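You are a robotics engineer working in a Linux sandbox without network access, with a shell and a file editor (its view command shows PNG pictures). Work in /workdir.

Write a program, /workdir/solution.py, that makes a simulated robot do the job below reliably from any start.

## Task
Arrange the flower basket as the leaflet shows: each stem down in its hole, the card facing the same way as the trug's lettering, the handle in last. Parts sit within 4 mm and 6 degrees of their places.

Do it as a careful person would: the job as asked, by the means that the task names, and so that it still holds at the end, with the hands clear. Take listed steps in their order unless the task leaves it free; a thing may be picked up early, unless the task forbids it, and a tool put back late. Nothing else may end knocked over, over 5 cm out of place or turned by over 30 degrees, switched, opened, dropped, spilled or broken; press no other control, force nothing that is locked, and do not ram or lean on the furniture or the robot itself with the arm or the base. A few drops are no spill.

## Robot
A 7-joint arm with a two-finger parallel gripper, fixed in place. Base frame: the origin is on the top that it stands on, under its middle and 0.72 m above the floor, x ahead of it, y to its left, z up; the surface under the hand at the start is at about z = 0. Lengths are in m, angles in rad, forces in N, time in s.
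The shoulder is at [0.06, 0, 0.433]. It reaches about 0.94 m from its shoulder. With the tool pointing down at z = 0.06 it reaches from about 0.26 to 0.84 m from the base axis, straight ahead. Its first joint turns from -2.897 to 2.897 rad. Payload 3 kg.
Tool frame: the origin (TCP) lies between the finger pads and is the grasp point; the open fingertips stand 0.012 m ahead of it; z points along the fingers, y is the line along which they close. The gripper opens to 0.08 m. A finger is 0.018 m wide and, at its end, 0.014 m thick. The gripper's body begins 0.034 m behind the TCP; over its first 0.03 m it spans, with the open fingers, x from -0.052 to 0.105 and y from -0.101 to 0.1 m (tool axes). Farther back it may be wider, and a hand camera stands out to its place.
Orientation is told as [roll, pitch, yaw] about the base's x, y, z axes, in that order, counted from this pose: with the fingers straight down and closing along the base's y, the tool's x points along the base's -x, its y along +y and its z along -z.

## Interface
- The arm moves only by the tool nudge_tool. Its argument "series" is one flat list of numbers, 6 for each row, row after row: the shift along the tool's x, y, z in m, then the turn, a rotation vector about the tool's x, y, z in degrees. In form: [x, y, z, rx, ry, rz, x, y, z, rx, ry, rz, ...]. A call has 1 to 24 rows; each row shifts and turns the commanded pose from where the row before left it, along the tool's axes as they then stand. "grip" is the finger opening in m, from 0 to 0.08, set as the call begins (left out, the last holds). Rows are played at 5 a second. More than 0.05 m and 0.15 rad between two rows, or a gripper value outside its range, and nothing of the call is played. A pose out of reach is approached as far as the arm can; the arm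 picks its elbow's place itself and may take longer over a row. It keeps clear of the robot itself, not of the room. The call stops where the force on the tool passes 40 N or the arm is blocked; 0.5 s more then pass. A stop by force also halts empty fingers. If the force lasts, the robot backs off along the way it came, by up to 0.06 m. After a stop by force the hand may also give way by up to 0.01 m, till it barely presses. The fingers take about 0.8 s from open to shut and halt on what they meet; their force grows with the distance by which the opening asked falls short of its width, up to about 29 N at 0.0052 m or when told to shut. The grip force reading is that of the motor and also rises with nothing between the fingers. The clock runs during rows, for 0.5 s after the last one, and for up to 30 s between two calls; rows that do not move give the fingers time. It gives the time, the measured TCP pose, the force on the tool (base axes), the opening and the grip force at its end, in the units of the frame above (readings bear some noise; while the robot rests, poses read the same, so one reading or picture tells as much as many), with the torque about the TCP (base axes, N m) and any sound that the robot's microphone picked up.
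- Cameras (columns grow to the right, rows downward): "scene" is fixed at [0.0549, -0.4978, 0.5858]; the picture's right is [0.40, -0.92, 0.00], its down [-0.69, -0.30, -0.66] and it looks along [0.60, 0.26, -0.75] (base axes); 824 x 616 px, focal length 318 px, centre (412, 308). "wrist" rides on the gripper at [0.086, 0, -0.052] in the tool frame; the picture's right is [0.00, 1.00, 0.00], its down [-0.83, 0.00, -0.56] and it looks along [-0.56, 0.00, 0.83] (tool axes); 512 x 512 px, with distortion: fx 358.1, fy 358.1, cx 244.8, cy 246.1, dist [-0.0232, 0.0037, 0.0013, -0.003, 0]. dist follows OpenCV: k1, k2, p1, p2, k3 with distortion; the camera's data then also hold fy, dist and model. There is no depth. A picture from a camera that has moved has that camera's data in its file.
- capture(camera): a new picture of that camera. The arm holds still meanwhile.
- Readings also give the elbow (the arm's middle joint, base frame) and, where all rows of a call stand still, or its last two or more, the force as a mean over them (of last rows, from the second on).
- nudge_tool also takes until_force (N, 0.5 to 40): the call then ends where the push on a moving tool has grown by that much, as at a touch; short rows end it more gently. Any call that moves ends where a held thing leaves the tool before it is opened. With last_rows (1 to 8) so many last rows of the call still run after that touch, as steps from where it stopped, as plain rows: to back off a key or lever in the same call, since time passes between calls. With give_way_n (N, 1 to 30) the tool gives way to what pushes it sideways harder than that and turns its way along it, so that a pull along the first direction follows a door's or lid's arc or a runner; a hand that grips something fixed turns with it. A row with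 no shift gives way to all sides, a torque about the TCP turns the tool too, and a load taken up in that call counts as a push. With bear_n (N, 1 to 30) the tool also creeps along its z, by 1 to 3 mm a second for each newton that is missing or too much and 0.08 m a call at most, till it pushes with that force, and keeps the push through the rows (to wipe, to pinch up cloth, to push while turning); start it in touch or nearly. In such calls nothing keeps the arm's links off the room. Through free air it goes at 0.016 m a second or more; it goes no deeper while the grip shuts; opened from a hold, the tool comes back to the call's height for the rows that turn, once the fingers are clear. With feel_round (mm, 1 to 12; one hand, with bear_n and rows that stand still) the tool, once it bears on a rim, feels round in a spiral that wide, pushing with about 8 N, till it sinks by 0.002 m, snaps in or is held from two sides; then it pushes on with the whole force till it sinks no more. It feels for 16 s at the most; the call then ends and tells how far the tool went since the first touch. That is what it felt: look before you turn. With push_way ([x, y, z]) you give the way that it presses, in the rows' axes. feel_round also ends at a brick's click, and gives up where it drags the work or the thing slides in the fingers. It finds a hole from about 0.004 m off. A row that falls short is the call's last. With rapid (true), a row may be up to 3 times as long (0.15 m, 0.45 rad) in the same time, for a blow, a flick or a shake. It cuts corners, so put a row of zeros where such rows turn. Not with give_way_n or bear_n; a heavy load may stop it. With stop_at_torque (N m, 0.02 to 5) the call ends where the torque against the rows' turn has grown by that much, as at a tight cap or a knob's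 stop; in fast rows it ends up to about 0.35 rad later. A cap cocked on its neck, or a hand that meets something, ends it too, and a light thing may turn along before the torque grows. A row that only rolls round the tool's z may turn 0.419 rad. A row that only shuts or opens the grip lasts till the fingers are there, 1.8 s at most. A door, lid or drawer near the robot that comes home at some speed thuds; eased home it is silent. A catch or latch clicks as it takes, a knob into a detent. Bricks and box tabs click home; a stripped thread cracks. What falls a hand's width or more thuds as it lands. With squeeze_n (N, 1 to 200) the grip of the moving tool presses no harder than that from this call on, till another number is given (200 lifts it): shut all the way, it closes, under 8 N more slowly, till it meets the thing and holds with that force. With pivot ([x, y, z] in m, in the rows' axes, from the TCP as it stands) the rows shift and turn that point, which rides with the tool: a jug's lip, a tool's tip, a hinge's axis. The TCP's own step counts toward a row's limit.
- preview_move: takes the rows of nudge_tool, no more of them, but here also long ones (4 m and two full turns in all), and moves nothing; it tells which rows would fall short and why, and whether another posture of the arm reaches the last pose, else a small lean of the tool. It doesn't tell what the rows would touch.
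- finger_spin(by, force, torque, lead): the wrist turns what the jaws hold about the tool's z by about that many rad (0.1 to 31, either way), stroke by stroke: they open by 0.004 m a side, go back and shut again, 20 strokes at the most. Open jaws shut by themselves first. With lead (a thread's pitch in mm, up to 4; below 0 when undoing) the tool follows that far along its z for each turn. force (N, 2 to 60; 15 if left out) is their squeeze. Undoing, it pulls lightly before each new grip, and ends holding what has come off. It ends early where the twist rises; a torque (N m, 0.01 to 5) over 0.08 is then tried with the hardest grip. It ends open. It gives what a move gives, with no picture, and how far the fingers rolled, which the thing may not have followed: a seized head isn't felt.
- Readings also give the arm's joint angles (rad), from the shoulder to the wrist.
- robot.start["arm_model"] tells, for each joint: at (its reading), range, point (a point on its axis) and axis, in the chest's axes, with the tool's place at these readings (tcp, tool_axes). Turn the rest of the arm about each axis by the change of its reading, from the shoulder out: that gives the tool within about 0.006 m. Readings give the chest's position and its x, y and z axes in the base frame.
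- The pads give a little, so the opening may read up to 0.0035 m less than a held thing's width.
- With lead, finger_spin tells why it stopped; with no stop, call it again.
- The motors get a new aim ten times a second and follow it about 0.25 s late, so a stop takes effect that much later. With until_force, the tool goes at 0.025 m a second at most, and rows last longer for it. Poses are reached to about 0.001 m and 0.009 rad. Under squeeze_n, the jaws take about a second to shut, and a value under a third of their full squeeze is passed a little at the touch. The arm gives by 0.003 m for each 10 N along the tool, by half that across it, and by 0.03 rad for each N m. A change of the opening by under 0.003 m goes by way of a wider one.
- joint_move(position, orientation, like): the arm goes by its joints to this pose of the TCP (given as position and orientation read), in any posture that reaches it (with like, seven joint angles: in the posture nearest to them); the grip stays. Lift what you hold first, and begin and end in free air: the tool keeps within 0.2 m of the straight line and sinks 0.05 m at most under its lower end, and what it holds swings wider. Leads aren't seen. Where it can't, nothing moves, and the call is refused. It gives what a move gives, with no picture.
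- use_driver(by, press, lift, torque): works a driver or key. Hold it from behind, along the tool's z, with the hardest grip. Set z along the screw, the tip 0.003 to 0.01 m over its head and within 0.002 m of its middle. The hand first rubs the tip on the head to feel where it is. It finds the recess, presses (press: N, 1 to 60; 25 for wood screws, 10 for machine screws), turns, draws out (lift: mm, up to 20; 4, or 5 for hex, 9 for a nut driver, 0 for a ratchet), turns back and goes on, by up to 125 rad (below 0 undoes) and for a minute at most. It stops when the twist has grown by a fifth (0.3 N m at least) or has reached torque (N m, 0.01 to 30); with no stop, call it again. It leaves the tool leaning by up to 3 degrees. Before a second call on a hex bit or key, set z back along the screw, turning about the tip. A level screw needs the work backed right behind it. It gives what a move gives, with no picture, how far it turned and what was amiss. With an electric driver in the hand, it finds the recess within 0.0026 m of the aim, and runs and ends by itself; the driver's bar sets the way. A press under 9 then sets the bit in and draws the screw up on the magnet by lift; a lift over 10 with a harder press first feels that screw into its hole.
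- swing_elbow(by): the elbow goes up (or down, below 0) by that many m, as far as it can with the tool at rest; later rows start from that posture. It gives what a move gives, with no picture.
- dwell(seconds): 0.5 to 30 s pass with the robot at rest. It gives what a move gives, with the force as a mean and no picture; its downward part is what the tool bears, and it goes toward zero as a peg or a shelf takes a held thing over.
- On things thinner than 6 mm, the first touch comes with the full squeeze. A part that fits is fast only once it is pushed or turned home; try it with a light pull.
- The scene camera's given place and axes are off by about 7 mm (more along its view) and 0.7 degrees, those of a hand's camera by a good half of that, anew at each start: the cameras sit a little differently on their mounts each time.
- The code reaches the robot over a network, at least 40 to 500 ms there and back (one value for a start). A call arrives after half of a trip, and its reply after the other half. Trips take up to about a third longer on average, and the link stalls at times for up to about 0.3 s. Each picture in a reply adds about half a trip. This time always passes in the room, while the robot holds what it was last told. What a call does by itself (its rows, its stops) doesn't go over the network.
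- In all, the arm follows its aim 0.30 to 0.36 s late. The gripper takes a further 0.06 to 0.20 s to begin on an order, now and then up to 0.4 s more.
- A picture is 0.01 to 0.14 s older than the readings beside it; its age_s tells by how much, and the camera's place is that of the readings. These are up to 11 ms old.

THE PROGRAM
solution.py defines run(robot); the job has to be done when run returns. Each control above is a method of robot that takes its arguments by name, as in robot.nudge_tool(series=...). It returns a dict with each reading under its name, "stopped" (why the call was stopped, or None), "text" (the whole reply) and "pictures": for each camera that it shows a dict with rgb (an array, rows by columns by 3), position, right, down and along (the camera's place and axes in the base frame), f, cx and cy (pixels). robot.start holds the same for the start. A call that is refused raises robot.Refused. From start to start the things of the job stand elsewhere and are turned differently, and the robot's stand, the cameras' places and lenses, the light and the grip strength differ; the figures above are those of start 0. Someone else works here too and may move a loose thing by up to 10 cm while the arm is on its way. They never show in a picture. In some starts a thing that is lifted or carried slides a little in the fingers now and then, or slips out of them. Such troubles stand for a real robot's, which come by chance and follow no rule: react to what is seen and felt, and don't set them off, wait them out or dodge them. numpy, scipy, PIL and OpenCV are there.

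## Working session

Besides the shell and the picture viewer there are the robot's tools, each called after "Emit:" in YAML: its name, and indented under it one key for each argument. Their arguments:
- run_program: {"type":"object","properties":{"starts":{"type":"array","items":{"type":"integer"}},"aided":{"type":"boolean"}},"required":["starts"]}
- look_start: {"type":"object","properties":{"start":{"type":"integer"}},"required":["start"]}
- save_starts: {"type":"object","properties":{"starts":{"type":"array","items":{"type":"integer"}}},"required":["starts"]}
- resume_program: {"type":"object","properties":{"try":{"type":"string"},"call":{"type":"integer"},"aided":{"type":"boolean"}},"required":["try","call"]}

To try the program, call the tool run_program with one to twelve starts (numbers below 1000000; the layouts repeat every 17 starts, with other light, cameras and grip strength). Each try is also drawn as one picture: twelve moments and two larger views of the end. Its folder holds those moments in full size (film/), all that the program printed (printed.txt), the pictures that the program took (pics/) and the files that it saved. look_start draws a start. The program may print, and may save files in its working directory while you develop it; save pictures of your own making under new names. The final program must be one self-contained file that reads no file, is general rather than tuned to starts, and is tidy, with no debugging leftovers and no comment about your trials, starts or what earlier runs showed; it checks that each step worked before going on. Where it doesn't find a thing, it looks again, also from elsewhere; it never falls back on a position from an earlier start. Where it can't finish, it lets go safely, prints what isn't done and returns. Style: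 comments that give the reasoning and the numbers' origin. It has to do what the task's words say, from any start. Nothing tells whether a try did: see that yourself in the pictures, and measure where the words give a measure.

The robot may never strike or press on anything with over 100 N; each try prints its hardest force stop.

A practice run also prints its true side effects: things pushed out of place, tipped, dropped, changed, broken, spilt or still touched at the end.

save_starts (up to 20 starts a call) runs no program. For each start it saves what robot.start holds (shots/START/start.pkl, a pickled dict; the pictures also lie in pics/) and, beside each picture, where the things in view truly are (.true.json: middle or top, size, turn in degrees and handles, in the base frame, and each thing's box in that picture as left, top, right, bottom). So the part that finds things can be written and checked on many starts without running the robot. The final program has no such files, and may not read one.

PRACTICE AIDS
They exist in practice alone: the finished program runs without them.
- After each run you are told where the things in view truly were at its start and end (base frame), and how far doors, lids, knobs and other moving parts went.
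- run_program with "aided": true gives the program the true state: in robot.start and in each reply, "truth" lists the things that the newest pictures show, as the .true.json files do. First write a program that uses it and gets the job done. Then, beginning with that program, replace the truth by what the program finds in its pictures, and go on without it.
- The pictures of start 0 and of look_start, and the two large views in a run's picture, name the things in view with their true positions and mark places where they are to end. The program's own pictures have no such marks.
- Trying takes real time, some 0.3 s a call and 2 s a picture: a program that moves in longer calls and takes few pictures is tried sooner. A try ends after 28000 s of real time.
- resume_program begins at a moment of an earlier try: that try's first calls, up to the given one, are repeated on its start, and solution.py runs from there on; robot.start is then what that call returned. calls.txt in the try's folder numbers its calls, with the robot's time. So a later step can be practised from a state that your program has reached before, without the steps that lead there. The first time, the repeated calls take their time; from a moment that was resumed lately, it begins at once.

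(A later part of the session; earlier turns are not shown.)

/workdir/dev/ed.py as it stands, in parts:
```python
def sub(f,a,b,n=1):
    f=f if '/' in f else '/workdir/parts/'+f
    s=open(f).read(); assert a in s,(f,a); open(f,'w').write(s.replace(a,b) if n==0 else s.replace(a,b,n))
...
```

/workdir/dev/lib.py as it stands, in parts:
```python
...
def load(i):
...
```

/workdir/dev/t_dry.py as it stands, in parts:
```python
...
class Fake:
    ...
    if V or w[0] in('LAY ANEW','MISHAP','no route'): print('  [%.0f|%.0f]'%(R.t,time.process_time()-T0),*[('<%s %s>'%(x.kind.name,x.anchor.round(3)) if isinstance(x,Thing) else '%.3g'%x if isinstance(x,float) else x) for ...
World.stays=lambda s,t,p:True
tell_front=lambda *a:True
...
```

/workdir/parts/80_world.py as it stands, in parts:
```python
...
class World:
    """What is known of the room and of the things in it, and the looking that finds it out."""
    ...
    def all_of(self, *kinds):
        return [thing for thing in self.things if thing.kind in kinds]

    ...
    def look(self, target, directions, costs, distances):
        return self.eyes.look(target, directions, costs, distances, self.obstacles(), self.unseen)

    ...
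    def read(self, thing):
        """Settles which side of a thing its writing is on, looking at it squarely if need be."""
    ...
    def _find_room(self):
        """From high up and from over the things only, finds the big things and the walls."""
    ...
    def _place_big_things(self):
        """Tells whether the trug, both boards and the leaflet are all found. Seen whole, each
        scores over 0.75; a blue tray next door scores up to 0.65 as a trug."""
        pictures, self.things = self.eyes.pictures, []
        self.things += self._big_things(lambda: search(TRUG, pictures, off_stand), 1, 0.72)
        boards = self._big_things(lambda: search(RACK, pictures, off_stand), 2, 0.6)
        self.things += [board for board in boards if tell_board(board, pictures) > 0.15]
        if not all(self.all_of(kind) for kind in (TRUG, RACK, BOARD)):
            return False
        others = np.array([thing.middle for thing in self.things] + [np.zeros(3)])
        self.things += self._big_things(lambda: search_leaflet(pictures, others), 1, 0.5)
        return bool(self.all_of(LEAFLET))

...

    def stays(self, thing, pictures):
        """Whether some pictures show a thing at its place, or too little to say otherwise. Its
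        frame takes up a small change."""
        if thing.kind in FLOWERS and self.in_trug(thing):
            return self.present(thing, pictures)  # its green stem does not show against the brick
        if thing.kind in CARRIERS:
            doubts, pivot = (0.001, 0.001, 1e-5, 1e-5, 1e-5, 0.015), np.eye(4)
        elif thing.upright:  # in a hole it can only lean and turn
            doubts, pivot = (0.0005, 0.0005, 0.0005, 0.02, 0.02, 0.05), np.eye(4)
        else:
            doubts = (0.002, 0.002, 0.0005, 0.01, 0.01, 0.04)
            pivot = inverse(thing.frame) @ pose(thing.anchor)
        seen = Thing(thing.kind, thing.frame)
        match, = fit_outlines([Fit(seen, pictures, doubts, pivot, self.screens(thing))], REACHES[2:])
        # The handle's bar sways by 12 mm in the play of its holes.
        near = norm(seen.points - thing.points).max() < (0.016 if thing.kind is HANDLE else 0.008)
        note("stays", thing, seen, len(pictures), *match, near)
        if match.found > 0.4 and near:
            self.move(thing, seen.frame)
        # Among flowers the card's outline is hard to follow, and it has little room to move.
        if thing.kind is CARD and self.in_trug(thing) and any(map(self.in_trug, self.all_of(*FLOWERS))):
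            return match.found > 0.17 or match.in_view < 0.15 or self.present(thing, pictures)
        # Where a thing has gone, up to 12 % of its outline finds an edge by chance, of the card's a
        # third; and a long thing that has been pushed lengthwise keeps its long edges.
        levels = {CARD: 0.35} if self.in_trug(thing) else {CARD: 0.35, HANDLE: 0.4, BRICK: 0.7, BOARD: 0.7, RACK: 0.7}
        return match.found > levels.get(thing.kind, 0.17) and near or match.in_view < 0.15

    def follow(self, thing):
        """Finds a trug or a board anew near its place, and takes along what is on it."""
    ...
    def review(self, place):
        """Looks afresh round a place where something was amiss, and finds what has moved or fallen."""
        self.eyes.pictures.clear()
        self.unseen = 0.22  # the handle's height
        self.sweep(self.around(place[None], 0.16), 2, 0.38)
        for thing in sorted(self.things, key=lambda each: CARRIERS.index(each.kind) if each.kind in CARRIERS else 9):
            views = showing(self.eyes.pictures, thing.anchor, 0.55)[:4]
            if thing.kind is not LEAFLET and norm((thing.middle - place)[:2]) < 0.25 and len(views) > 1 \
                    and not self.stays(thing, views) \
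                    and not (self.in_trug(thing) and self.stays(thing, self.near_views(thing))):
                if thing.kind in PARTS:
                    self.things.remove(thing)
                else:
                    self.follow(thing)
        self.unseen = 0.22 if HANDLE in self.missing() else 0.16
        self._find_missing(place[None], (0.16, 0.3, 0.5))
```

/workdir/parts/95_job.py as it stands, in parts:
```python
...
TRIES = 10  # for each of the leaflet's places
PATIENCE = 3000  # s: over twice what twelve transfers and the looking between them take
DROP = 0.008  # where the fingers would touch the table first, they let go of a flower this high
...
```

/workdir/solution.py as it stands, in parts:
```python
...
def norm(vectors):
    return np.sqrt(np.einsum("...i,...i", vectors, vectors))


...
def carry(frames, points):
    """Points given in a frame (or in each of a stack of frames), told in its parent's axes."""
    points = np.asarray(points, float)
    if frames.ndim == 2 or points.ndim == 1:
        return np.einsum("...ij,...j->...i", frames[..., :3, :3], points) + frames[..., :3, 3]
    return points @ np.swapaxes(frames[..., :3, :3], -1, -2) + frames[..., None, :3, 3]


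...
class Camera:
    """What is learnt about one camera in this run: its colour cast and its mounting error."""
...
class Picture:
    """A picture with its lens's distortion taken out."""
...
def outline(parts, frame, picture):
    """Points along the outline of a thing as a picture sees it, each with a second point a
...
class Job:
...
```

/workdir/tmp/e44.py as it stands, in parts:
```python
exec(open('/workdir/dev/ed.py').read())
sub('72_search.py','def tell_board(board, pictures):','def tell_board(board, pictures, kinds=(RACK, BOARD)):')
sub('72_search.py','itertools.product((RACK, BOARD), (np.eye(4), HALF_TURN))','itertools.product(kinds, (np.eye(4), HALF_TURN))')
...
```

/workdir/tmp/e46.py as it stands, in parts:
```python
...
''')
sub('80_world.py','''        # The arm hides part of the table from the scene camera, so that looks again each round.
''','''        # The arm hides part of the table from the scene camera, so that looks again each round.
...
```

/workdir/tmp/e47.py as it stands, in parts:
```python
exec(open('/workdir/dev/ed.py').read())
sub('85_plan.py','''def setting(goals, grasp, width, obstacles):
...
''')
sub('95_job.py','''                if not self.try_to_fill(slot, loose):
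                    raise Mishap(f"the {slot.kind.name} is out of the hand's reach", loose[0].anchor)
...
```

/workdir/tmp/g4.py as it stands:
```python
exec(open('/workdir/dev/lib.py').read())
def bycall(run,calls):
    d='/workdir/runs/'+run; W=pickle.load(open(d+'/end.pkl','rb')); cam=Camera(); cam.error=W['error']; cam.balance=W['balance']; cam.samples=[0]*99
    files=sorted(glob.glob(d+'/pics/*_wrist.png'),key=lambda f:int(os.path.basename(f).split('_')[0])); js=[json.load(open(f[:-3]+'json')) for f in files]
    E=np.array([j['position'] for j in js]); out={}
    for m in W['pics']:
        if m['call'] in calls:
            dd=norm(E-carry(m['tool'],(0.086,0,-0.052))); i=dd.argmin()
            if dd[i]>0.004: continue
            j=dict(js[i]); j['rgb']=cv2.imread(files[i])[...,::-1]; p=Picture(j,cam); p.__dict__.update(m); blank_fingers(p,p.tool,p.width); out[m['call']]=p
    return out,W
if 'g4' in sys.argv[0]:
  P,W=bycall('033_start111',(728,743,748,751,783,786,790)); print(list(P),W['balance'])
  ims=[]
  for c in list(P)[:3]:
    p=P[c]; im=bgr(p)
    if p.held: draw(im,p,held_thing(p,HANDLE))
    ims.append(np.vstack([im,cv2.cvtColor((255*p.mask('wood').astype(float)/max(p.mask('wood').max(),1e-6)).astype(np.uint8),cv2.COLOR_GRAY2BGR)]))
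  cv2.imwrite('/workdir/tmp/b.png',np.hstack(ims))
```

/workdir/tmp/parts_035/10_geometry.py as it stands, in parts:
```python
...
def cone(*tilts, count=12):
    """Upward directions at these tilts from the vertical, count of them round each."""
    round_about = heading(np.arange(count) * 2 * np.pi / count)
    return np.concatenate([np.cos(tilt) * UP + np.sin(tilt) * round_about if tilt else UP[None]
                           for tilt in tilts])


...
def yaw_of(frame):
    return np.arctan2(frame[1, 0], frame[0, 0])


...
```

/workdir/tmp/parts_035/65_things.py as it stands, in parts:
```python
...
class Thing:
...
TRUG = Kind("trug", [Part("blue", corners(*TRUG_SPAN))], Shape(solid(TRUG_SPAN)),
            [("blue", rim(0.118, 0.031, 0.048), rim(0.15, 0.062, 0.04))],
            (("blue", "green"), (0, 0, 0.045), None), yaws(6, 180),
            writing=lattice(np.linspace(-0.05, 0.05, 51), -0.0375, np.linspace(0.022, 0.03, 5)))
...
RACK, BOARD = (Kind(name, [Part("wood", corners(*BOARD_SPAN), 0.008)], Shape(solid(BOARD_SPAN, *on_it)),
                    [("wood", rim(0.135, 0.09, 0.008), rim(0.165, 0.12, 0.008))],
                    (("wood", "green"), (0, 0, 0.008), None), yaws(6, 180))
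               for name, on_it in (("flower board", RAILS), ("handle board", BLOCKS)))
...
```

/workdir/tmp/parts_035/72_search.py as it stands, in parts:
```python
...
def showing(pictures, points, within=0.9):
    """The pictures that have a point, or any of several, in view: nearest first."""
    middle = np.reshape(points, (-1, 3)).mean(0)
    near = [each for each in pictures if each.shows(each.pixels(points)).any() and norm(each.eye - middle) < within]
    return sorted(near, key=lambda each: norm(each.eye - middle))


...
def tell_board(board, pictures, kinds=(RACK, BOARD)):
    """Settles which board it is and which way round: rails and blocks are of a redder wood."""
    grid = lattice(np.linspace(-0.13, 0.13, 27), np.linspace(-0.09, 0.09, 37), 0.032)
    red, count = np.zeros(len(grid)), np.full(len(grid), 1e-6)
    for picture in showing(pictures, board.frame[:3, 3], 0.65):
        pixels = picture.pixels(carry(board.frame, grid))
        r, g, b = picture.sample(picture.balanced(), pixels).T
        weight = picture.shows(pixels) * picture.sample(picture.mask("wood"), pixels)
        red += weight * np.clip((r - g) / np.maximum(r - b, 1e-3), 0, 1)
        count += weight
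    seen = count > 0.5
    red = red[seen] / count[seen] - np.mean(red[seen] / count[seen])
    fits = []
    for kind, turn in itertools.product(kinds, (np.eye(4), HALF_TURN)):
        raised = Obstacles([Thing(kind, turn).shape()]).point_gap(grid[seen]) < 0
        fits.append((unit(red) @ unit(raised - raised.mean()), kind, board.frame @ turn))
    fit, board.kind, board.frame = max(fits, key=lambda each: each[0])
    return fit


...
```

```bash
cd /workdir; grep -E " big |went|sweep" runs/037_start137/log.txt | cut -c1-200 | tail -n +5; sed -n '337,$p' runs/036_start128/log.txt | grep -E "LAY ANEW|MISHAP|felt|limit|card turn|stays <card|settle <card \[0|PLAN.*<|gauge" | cut -c1-190 | head -60; grep -n "def go_to_any" -A32 parts/30_arm.py;  grep -n "    def go(" -A42 parts/30_arm.py
```

```text
[5|50|49] sweep [0.28  0.16  0.015] 134 43
[5|50|67] sweep [0.01  0.4   0.015] 43 43
[5|50|84] sweep [0.19  0.49  0.015] 17 17
[5|50|85] big <trug [ 0.361 -0.001  0.025] z[ 0. -0.  1.]> 0.815
[5|50|102] big <flower board [0.177 0.253 0.017] z[-0. -0.  1.]> 0.757
[10|91|106] went [1, 'S', 1] True [ 0.946 -0.386  0.086  2.733  0.457  1.084 -0.764]
[11|91|106] sweep [0.04  0.49  0.015] 243 99
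[14|97|106] went [1] True [ 0.719 -0.546  0.23   2.941 -1.134  1.415 -0.958]
[15|97|106] sweep [ 0.55  -0.23   0.015] 99 25
[17|101|107] went [1] True [ 1.021 -0.494  0.126  2.663  0.131  1.585 -1.215]
[18|101|107] sweep [-0.14   0.19   0.015] 25 11
[18|101|107] big <trug [ 0.362 -0.001  0.025] z[-0. -0.  1.]> 0.876 0.6
[18|101|107] big <flower board [0.178 0.253 0.017] z[-0.  0.  1.]> <flower board [ 0.671 -0.167  0.017] z[ 0. -0.  1.]> 0.852 0.63 0.454 0.364
[23|109|108] went [1, 'S', 1] True [ 0.817 -0.37   0.084  2.627  0.59   0.82   0.002]
[24|109|108] sweep [0.4   0.61  0.015] 398 277
[30|119|108] went [5] True [ 0.602 -0.183  0.012  2.745 -0.618  1.744 -0.585]
[31|119|108] sweep [ 0.13  -0.29   0.015] 277 185
[32|121|108] sweep [ 0.64  -0.35   0.015] 185 185
[34|124|108] went [1] True [ 0.845 -0.45   0.3    2.752 -1.037  1.265 -0.208]
[35|124|108] sweep [0.7   0.19  0.015] 146 97
[35|124|109] sweep [-0.14   0.64   0.015] 97 97
[35|124|109] sweep [-0.32   0.4    0.015] 70 70
[35|124|109] sweep [ 0.82  -0.17   0.015] 46 46
[35|124|109] sweep [ 0.52  -0.44   0.015] 25 25
[35|124|110] sweep [-0.35   0.19   0.015] 16 16
[35|124|110] big <trug [ 0.363 -0.002  0.025] z[-0. -0.  1.]> 0.9 0.62 0.473
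[35|124|110] big <flower board [0.178 0.253 0.017] z[-0.  0.  1.]> <flower board [ 0.672 -0.168  0.017] z[ 0. -0.  1.]> 0.863 0.679 0.488 0.392
[36|124|111] sweep [ 0.7   -0.41   0.015] 720 720
[36|124|111] sweep [-0.2    0.7    0.015] 652 652
[36|124|111] sweep [-0.41   0.4    0.015] 589 589
[36|124|111] sweep [ 0.88  -0.17   0.015] 527 527
[36|124|112] sweep [ 0.49  -0.56   0.015] 470 470
[36|124|112] sweep [-0.41   0.1    0.015] 418 418
[36|124|112] sweep [0.88  0.13  0.015] 367 367
[36|124|112] sweep [0.04  0.88  0.015] 321 321
[36|124|112] sweep [0.79  0.43  0.015] 279 279
[36|124|113] sweep [ 0.22  -0.59   0.015] 247 247
[36|124|122] sweep [-0.29  -0.14   0.015] 215 215
[36|124|122] sweep [0.34  0.88  0.015] 183 183
[36|124|123] sweep [-0.35   0.58   0.015] 155 155
[36|124|123] sweep [ 0.85  -0.38   0.015] 124 124
[36|124|123] sweep [0.61  0.73  0.015] 106 106
[36|124|123] sweep [-0.47   0.25   0.015] 92 92
[36|124|124] sweep [ 0.01  -0.47   0.015] 79 79
[36|124|124] sweep [-0.11   0.82   0.015] 67 67
[36|124|124] sweep [ 0.67  -0.56   0.015] 55 55
[36|124|124] sweep [ 0.55  -0.38   0.015] 46 46
[36|124|143] sweep [-0.17  -0.29   0.015] 39 39
[36|124|144] sweep [ 0.94  -0.02   0.015] 32 32
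[36|124|144] sweep [0.19  0.94  0.015] 25 25
[36|124|144] big <trug [ 0.363 -0.002  0.025] z[-0. -0.  1.]> 0.9 0.62 0.473
[36|124|144] big <flower board [0.178 0.253 0.017] z[-0.  0.  1.]> <flower board [ 0.672 -0.168  0.017] z[ 0. -0.  1.]> 0.863 0.679 0.488 0.392
[411|1283|116] PLAN card in its hole, facing any way 2 <card [ 0.426 -0.09   0.004] z[-0.69  0.72 -0.04]> 90/w40/z61/o56 False
[419|1299|117] stays <card [ 0.426 -0.09   0.004] z[-0.69  0.72 -0.04]> <card [ 0.426 -0.09   0.004] z[-0.7   0.72 -0.04]> 1 0.75 1 True
[423|1309|117]   stopped nudge_tool stopped in row 1: the force on the tool passed its limit at 40 N (the readings are from af [-2.9, -0.9, 3.2]
[436|1330|121] gauge rigid 0.0308 0.0308
[436|1330|121] gauge <card [0.336 0.031 0.162] z[-0.  0.  1.]> <card [0.336 0.031 0.162] z[-0.  0.  1.]> [ 0. -0. -0.] [-0.  0.  0.] 0.039
[439|1335|124] gauge rigid 0.0231 0.0231
[439|1335|124] gauge <card [0.316 0.057 0.211] z[ 0. -0.  1.]> <card [0.316 0.057 0.211] z[ 0. -0.  1.]> [ 0.  0. -0.] [-0.  0. -0.] 0.039
[442|1340|127] gauge rigid 0.0229 0.0229
[442|1340|127] gauge <card [0.31  0.108 0.18 ] z[-0.  0.  1.]> <card [0.31  0.108 0.18 ] z[-0.  0.  1.]> [-0. -0.  0.] [-0.  0.  0.] 0.039
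[452|1358|127] felt <card [0.36  0.058 0.093] z[ 0. -0.  1.]> [0.4 0.7] depth 13.9 of 0.014 False False
[465|1379|129] card turn <card [0.361 0.058 0.079] z[0. 0. 1.]> 2 0.0621 -0.0565 -0.0748 -0.0686 -0.0664
[465|1379|129] stays <card [0.361 0.057 0.079] z[-0.  0.  1.]> <card [0.361 0.057 0.079] z[0. 0. 1.]> 2 0.0559 0.809 True
[465|1379|129] MISHAP the card is not in its place
[488|1413|133] PLAN card in its hole, facing any way 2 <card [ 0.426 -0.09   0.004] z[-0.7   0.72 -0.04]> 90/w40/z61/o56 False
[493|1423|133] stays <card [ 0.426 -0.09   0.004] z[-0.7   0.72 -0.04]> <card [ 0.426 -0.09   0.004] z[-0.71  0.71 -0.04]> 1 0.71 1 True
[509|1454|137] gauge rigid 0.747 0.774
[509|1454|137] gauge <card [0.336 0.031 0.161] z[ 0. -0.  1.]> <card [0.336 0.031 0.162] z[ 0.03 -0.05  1.  ]> [-0.4 -0.2  1.1] [ 0.7  2.8 -0.4] 0.0391
[509|1454|137] MISHAP there is no room to set the card down as it is held
[531|1495|140] settle <card [0.562 0.481 0.005] z[-0.   1.  -0.1]> 2 0.965 0.975 [0.84 0.87 0.07]
[531|1495|141] PLAN card in its hole, facing any way 1.86 <card [0.562 0.481 0.005] z[-0.   1.  -0.1]> 90/w40/z61/o56 False
[535|1501|141] stays <card [0.562 0.481 0.005] z[-0.   1.  -0.1]> <card [0.562 0.482 0.005] z[-0.   1.  -0.1]> 1 0.929 1 True
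[544|1524|145] gauge rigid 0.761 0.788
[544|1524|145] gauge <card [0.345 0.073 0.179] z[-0.  0.  1.]> <card [0.345 0.075 0.176] z[-0.   -0.01  1.  ]> [ 2.4 -0.4 -2.1] [-1.7  0.4  0.1] 0.039
[553|1540|145] felt <card [0.361 0.058 0.105] z[0. 0. 1.]> [ 0.2 -0. ] depth 2 of 0.014 False True
[560|1550|145] felt <card [0.362 0.056 0.105] z[ 0.   -0.01  1.  ]> [-1.6 -0.9] depth 1.89 of 0.014 False True
[567|1560|145] felt <card [0.361 0.055 0.105] z[0. 0. 1.]> [-1.8  1.3] depth 2.09 of 0.014 False True
[571|1567|145] felt <card [0.36  0.062 0.105] z[-0. -0.  1.]> [ 4.4 -0.3] depth 1.71 of 0.014 False True
[575|1574|145] felt <card [0.363 0.052 0.105] z[-0. -0.  1.]> [-5.6 -0.1] depth 2.21 of 0.014 False True
[578|1579|145] felt <card [0.358 0.066 0.105] z[-0.  0.  1.]> [ 8.8 -0.1] depth 1.9 of 0.014 False True
[597|1608|152] gauge rigid 0.819 0.819
[597|1608|152] gauge <card [0.316 0.058 0.211] z[ 0. -0.  1.]> <card [0.316 0.057 0.211] z[-0.    0.01  1.  ]> [-0.3 -0.3  0.2] [-0.6 -0.9  0.1] 0.039
[603|1621|152] felt <card [0.36  0.057 0.105] z[0. 0. 1.]> [-0.2  0.9] depth 1.7 of 0.014 False True
[610|1632|152] felt <card [0.361 0.059 0.105] z[-0.01 -0.    1.  ]> [ 1.2 -0.5] depth 1.61 of 0.014 False True
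[617|1642|152] felt <card [0.362 0.056 0.105] z[0. 0. 1.]> [-1.5 -0.5] depth 1.7 of 0.014 False True
[621|1648|152] felt <card [0.362 0.058 0.106] z[0. 0. 1.]> [ 0.1 -0.7] depth 1.49 of 0.014 False True
[624|1653|152] felt <card [0.359 0.063 0.106] z[0. 0. 1.]> [5.7 0.2] depth 1.5 of 0.014 False True
[631|1663|152] felt <card [0.364 0.052 0.105] z[-0.01 -0.    1.  ]> [-6.2 -1.5] depth 1.81 of 0.014 False True
[650|1691|155] MISHAP the card slipped out
[684|1738|160] settle <card [0.365 0.17  0.002] z[-0.65  0.76  0.07]> 2 0.954 0.848 [0.74 0.59 0.2 ]
[684|1738|160] PLAN card in hole 3 of the front row 3.11 <card [0.365 0.17  0.002] z[-0.65  0.76  0.07]> -75/w40/z61/o56 False
[688|1749|161] stays <card [0.365 0.17  0.002] z[-0.65  0.76  0.07]> <card [0.365 0.171 0.002] z[-0.64  0.76  0.07]> 1 0.719 1 True
[708|1784|164] gauge rigid 0.582 0.93
[708|1784|164] gauge <card [0.306 0.113 0.144] z[-0.    0.01  1.  ]> <card [0.307 0.111 0.144] z[-0.07  0.07  0.99]> [-0.1 -0.1 -0.1] [-0.2  5.7  0.1] 0.039
[717|1799|164] felt <card [0.362 0.058 0.108] z[-0.01  0.    1.  ]> [0.7 0.8] depth -1.3 of 0.028 False True
[724|1808|164] felt <card [0.359 0.06  0.108] z[ 0. -0.  1.]> [-3.5  0.2] depth -1.49 of 0.028 False True
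[731|1818|164] felt <card [0.365 0.054 0.108] z[-0.01 -0.    1.  ]> [5.3 0.7] depth -1.34 of 0.028 False True
[734|1823|164] felt <card [0.362 0.054 0.108] z[-0. -0.  1.]> [ 3.  -2.2] depth -1.34 of 0.028 False True
[742|1837|164] felt <card [0.355 0.064 0.08 ] z[-0. -0.  1.]> [-9.1  1.1] depth 26.9 of 0.028 False False
[756|1858|166] card turn <card [0.359 0.057 0.079] z[-0.04 -0.01  1.  ]> 2 0.286 0.238 0.189 0.0688 0.0241
[756|1858|166] stays <card [0.361 0.057 0.079] z[-0.  0.  1.]> <card [0.36  0.058 0.079] z[-0.01  0.01  1.  ]> 2 0.201 0.806 True
[756|1858|166] MISHAP the card is not in its place
[796|1912|170] settle <card [0.351 0.067 0.079] z[ 0.04 -0.03  1.  ]> 2 0.505 0.812 [0.51 0.52 0.21 0.16 0.17]
[812|1936|172] settle <card [0.361 0.058 0.079] z[0.   0.01 1.  ]> 2 0.0568 0.21 [-0.04  0.02  0.12  0.24]
[845|1987|176] settle <card [0.352 0.066 0.079] z[ 0.01 -0.01  1.  ]> 2 0.511 0.841 [0.54 0.2  0.19 0.17 0.18]
[853|1997|177] settle <card [0.361 0.057 0.079] z[ 0. -0.  1.]> 2 0.108 0.126 [-0.06  0.03  0.16  0.18]
[909|2079|184] settle <card [0.352 0.066 0.079] z[ 0.01 -0.01  1.  ]> 2 0.53 0.841 [0.54 0.52 0.19 0.17]
[917|2094|184] settle <card [0.663 0.573 0.126] z[-0.91  0.19 -0.37]> 2 0.0252 0.0151 [-0.28]
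[920|2096|185] settle <card [0.644 0.611 0.13 ] z[-0.38  0.13 -0.92]> 2 0.0538 0.0838 [-0.27 -0.26 -0.21]
[920|2096|185] MISHAP no card was found
[953|2141|189] settle <card [0.352 0.065 0.079] z[0.   0.01 1.  ]> 2 0.478 0.953 [0.63 0.3  0.32 0.33]
437:    def go_to_any(self, tools, costs, obstacles, height):
438-        """Goes to the cheapest of some poses that is clear, within reach and over a height, if
439-        there is one. It keeps over that height on the way too, unless it cannot rise to it."""
440-        wider = Obstacles(obstacles.shapes + [slab(height)])
441-        self.withdraw(obstacles, height)
442-        on_the_way = wider if self.lowest(self.aim) > height + 0.03 else obstacles
443-        gap = np.minimum(wider.hand_gap(tools, hand_boxes(max(self.opening, self.width))),
444-                         wider.load_gap(tools, self.load))
445-        costs = np.where(gap > 0.015, costs + 10 * np.maximum(0.03 - gap, 0), np.inf)
446-        order = cheapest(costs)
447-
448-        def choices():
449-            for first in range(0, min(len(order), 400), 80):
450-                batch = order[first:first + 80]
451-                joints, strain = self.reachable(tools[batch], wider)
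452-                yield from ((joints[best], tools[batch[best]]) for best in cheapest(costs[batch] + strain)[:2])
453-
454-        return any(self.go(joints, [tool], on_the_way, 2) for joints, tool in itertools.islice(choices(), 3))
407:    def go(self, joints, stops, obstacles, attempts):
408-        """Goes to the first of some stops, in a posture from which it can follow the rest; tells
409-        whether it got there. The robot refuses a swing that comes near anything, itself too, by a
410-        measure of its own; another way is then sought. A stop ends the move."""
411-        for attempt in range(attempts):
412-            legs = self.route(joints, stops[0], obstacles, stops[1:], strain=0.3 + 0.5 * attempt)
413-            if legs is None:
414-                note("no route", self.joints, joints)
415-                if attempt:
416-                    break
417-                continue
418-            arrived = all(self._thread(to, obstacles) if posture is None else self.swing(posture, to)
419-                          for posture, to in legs)
420-            note("went", [len(to) if p is None else "S" for p, to in legs], arrived, self.joints)
421-            if arrived and self.follows(self.joints, stops, obstacles) is not None:
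422-                return True
423-            if self.stopped:
424-                break
425-        return False
426-
427-    def reachable(self, tools, obstacles, effort=0.1):
428-        """For each pose the best posture and its cost (infinite where there is none)."""
429-        joints, good = self.chain.postures(tools, self.joints)
430-        cost = self.chain.strain(joints) + effort * np.abs(joints - self.joints).max(-1)
431-        gap = np.full(good.shape, -1.0)
432-        gap[good] = self.body_gap(joints[good], obstacles)
433-        cost = np.where(gap > 0, cost + 20 * np.maximum(0.02 - gap, 0), np.inf)
434-        best = cost.argmin(1)
435-        return joints[np.arange(len(tools)), best], cost.min(1)
436-
437-    def go_to_any(self, tools, costs, obstacles, height):
438-        """Goes to the cheapest of some poses that is clear, within reach and over a height, if
439-        there is one. It keeps over that height on the way too, unless it cannot rise to it."""
440-        wider = Obstacles(obstacles.shapes + [slab(height)])
441-        self.withdraw(obstacles, height)
442-        on_the_way = wider if self.lowest(self.aim) > height + 0.03 else obstacles
443-        gap = np.minimum(wider.hand_gap(tools, hand_boxes(max(self.opening, self.width))),
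444-                         wider.load_gap(tools, self.load))
445-        costs = np.where(gap > 0.015, costs + 10 * np.maximum(0.03 - gap, 0), np.inf)
446-        order = cheapest(costs)
447-
448-        def choices():
449-            for first in range(0, min(len(order), 400), 80):
```

```bash
cd /workdir; export OMP_NUM_THREADS=1; grep -E "stays <trug" runs/036_start128/log.txt | awk '{printf "%s/%s ", $(NF-3), $(NF-2)}' | cut -c1-500; echo; cat runs/034_start1{14,15,16,20,21,22,23,24,25,26}/log.txt runs/033_*/log.txt | grep -E "stays <trug" | awk '$(NF-1)>0.15{print ($(NF-3)>1), $(NF-2)}' | python3 -c "
import sys,numpy as np
a=np.loadtxt(sys.stdin)
for k in (0,1): print(k,(a[:,0]==k).sum(),np.percentile(a[a[:,0]==k,1],[0,1,3,10,50]))"
cat > tmp/e48.py <<'EOF'
exec(open('/workdir/dev/ed.py').read())
sub('80_world.py','''        self.things += [board for board in boards if tell_board(board, pictures) > 0.15]
        if not all(self.all_of(kind) for kind in (TRUG, RACK, BOARD)):
            return False
''','''        self.things += boards
        directions = cone(0, 0.25, 0.5, 0.7)
        for board in boards:
            if not showing(pictures, board.anchor, 0.62):  # from farther off its rails do not show
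                self.look(board.anchor, directions, 0.8 * (1 - directions[:, 2]), (0.48, 0.55, 0.6))
        if not all(tell_board(board, pictures) > 0.15 for board in boards) \\
                or not all(self.all_of(kind) for kind in (TRUG, RACK, BOARD)):
            return False
''')
sub('72_search.py','''    seen = count > 0.5
''','''    seen = count > 0.5
    if not seen.any():
        return 0
''')
sub('95_job.py','PATIENCE = 3000  # s: over twice','PATIENCE = 2500  # s: about twice')
EOF
python3 tmp/e48.py
cat > tmp/k7.py <<'EOF'
import sys; runs=sys.argv[1:]; sys.argv[0]='x'
exec(open('/workdir/tmp/g4.py').read())
import re,types
for run in runs:
    L=open('/workdir/runs/%s/log.txt'%run).read().split('\n'); n=0
    for a,b in zip(L,L[1:]):
        m=re.match(r'\[(\d+)\|.* stays <trug \[([^\]]*)\]',b)
        if m and ' sweep ' in a and n<4:
            n+=1; c=int(m[1]); P,W=bycall(run,set(range(c-16,c+1))); W0=pickle.load(open('/workdir/runs/%s/world.pkl'%run,'rb'))
            t=Thing(TRUG,[f for k,f in W0['things'] if k=='trug'][0]); f0=t.frame; w=World(None,types.SimpleNamespace(pictures=list(P.values()))); w.things=[t]
            w.follow(t); print(run[-3:],c,b.split()[-4:-2],(1000*(t.frame-f0)[:2,3]).round(1),round(np.degrees(yaw_of(t.frame)-yaw_of(f0)),1),flush=True)
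EOF
(timeout 25 python3 -W ignore tmp/k7.py 036_start128 034_start117 & timeout 25 python3 -W ignore tmp/k7.py 034_start115 034_start126 034_start123 034_start120; wait)
```

```text
2/0.968 2/0.832 2/0.249 2/0 3/0.306 2/0 4/0.218 2/0 2/0.188 2/0.25 2/0 2/0.224 2/0.224 2/0 2/0.296 2/0 2/0.315 2/0.213 2/0.25 2/0.286 2/0.261 2/0.247 

0 135 [0.239   0.29938 0.40632 0.7244  0.922  ]
1 262 [0.      0.06649 0.14545 0.3525  0.7955 ]
115 742 ['3', '0.718'] [0.2 0.3] 0.0
128 139 ['2', '0.968'] [-0.  -0.4] -0.1
128 152 ['2', '0.832'] [0. 0.] -0.1
126 461 ['4', '0.767'] [-0.2  0.2] -0.0
128 187 ['2', '0.249'] [-6.6  5.9] 3.4
126 567 ['4', '0.618'] [ 0.2 -0.2] -0.0
128 289 ['3', '0.306'] [-6.1  6.2] 3.4
126 699 ['3', '0.697'] [0.2 0. ] -0.0
117 319 ['4', '0.868'] [-0.1 -0.1] 0.0
126 789 ['3', '0.743'] [ 0.2 -0.2] 0.0
117 506 ['4', '0.734'] [-0.2 -0. ] -0.0
123 572 ['4', '0.776'] [-0.3 -1. ] 0.0
117 632 ['3', '0.953'] [-0.3 -0.4] 0.0
117 775 ['3', '0.71'] [-0.3 -0.1] -0.0
```

```bash
cd /workdir; export OMP_NUM_THREADS=1; cat > tmp/e49.py <<'EOF'
exec(open('/workdir/dev/ed.py').read())
sub('80_world.py','def stays(self, thing, pictures):','def stays(self, thing, pictures, least=0.17):')
sub('80_world.py','levels.get(thing.kind, 0.17) and near','levels.get(thing.kind, least) and near')
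sub('80_world.py','''            views = showing(self.eyes.pictures, thing.anchor, 0.55)[:4]
''','''            views = showing(self.eyes.pictures, thing.anchor, 0.55)[:4]
            # A trug that has been nudged by 1 cm still shows up to a third of its old outline.
''')
sub('80_world.py','''                    and not self.stays(thing, views) \\
''','''                    and not self.stays(thing, views, 0.5 if thing.kind is TRUG else 0.17) \\
''')
EOF
python3 tmp/e49.py; sed -i 's/World.stays=lambda s,t,p:True/World.stays=lambda s,t,p,l=0:True/' dev/t_dry.py; python3 dev/final.py; cp solution.py tmp/solution_038.py
cat > tmp/k8.py <<'EOF'
import sys; sys.argv=['x']
exec(open('/workdir/dev/t_dry.py').read())
exec('def bycall'+open('/workdir/tmp/g4.py').read().split('def bycall')[1].split("if 'g4'")[0])
V=True; T0=0
P,W=bycall('037_start137',set(range(19))); R=Fake(1); job=Job(R); w=job.world; w.eyes.pictures+=list(P.values())
j=json.load(open('runs/035_start137/pics/001_scene.json')); j['rgb']=cv2.imread('runs/035_start137/pics/001_scene.png')[...,::-1]
w.eyes.overview=lambda:Picture(j,Camera()); w.sweep=lambda *a:None; V=False
def snap(): print('snap from',norm(carry(job.arm.tool,w.eyes.mount[:3,3])-(0.67,-0.167,0)),flush=True)
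w.eyes.snap=snap
try: w._find_room()
except Trouble as e: print(e)
EOF
(timeout 50 python3 -W ignore tmp/k8.py & timeout 40 python3 -W ignore tmp/h3.py 034_start119 034_start114 034_start120 034_start121; wait); diff tmp/solution_035.py solution.py | grep -c '^>'; python3 -c "import solution"
```

```text
3100 lines; long: []
034_start119 ['+ 34mm', '- 11mm', '- 5mm'] 6
034_start114 ['+ 4mm', '+ 4mm', '+ 0mm'] 6
034_start120 ['+ 3mm', '+ 3mm', '+ 0mm'] 6
034_start121 ['+ 6mm', '+ 6mm', '+ 0mm'] 6
snap from 0.48650146299985375
snap from 0.48650146299985375
snap from 0.48650146299985375
the trug, the boards and the leaflet were not all found
77
```

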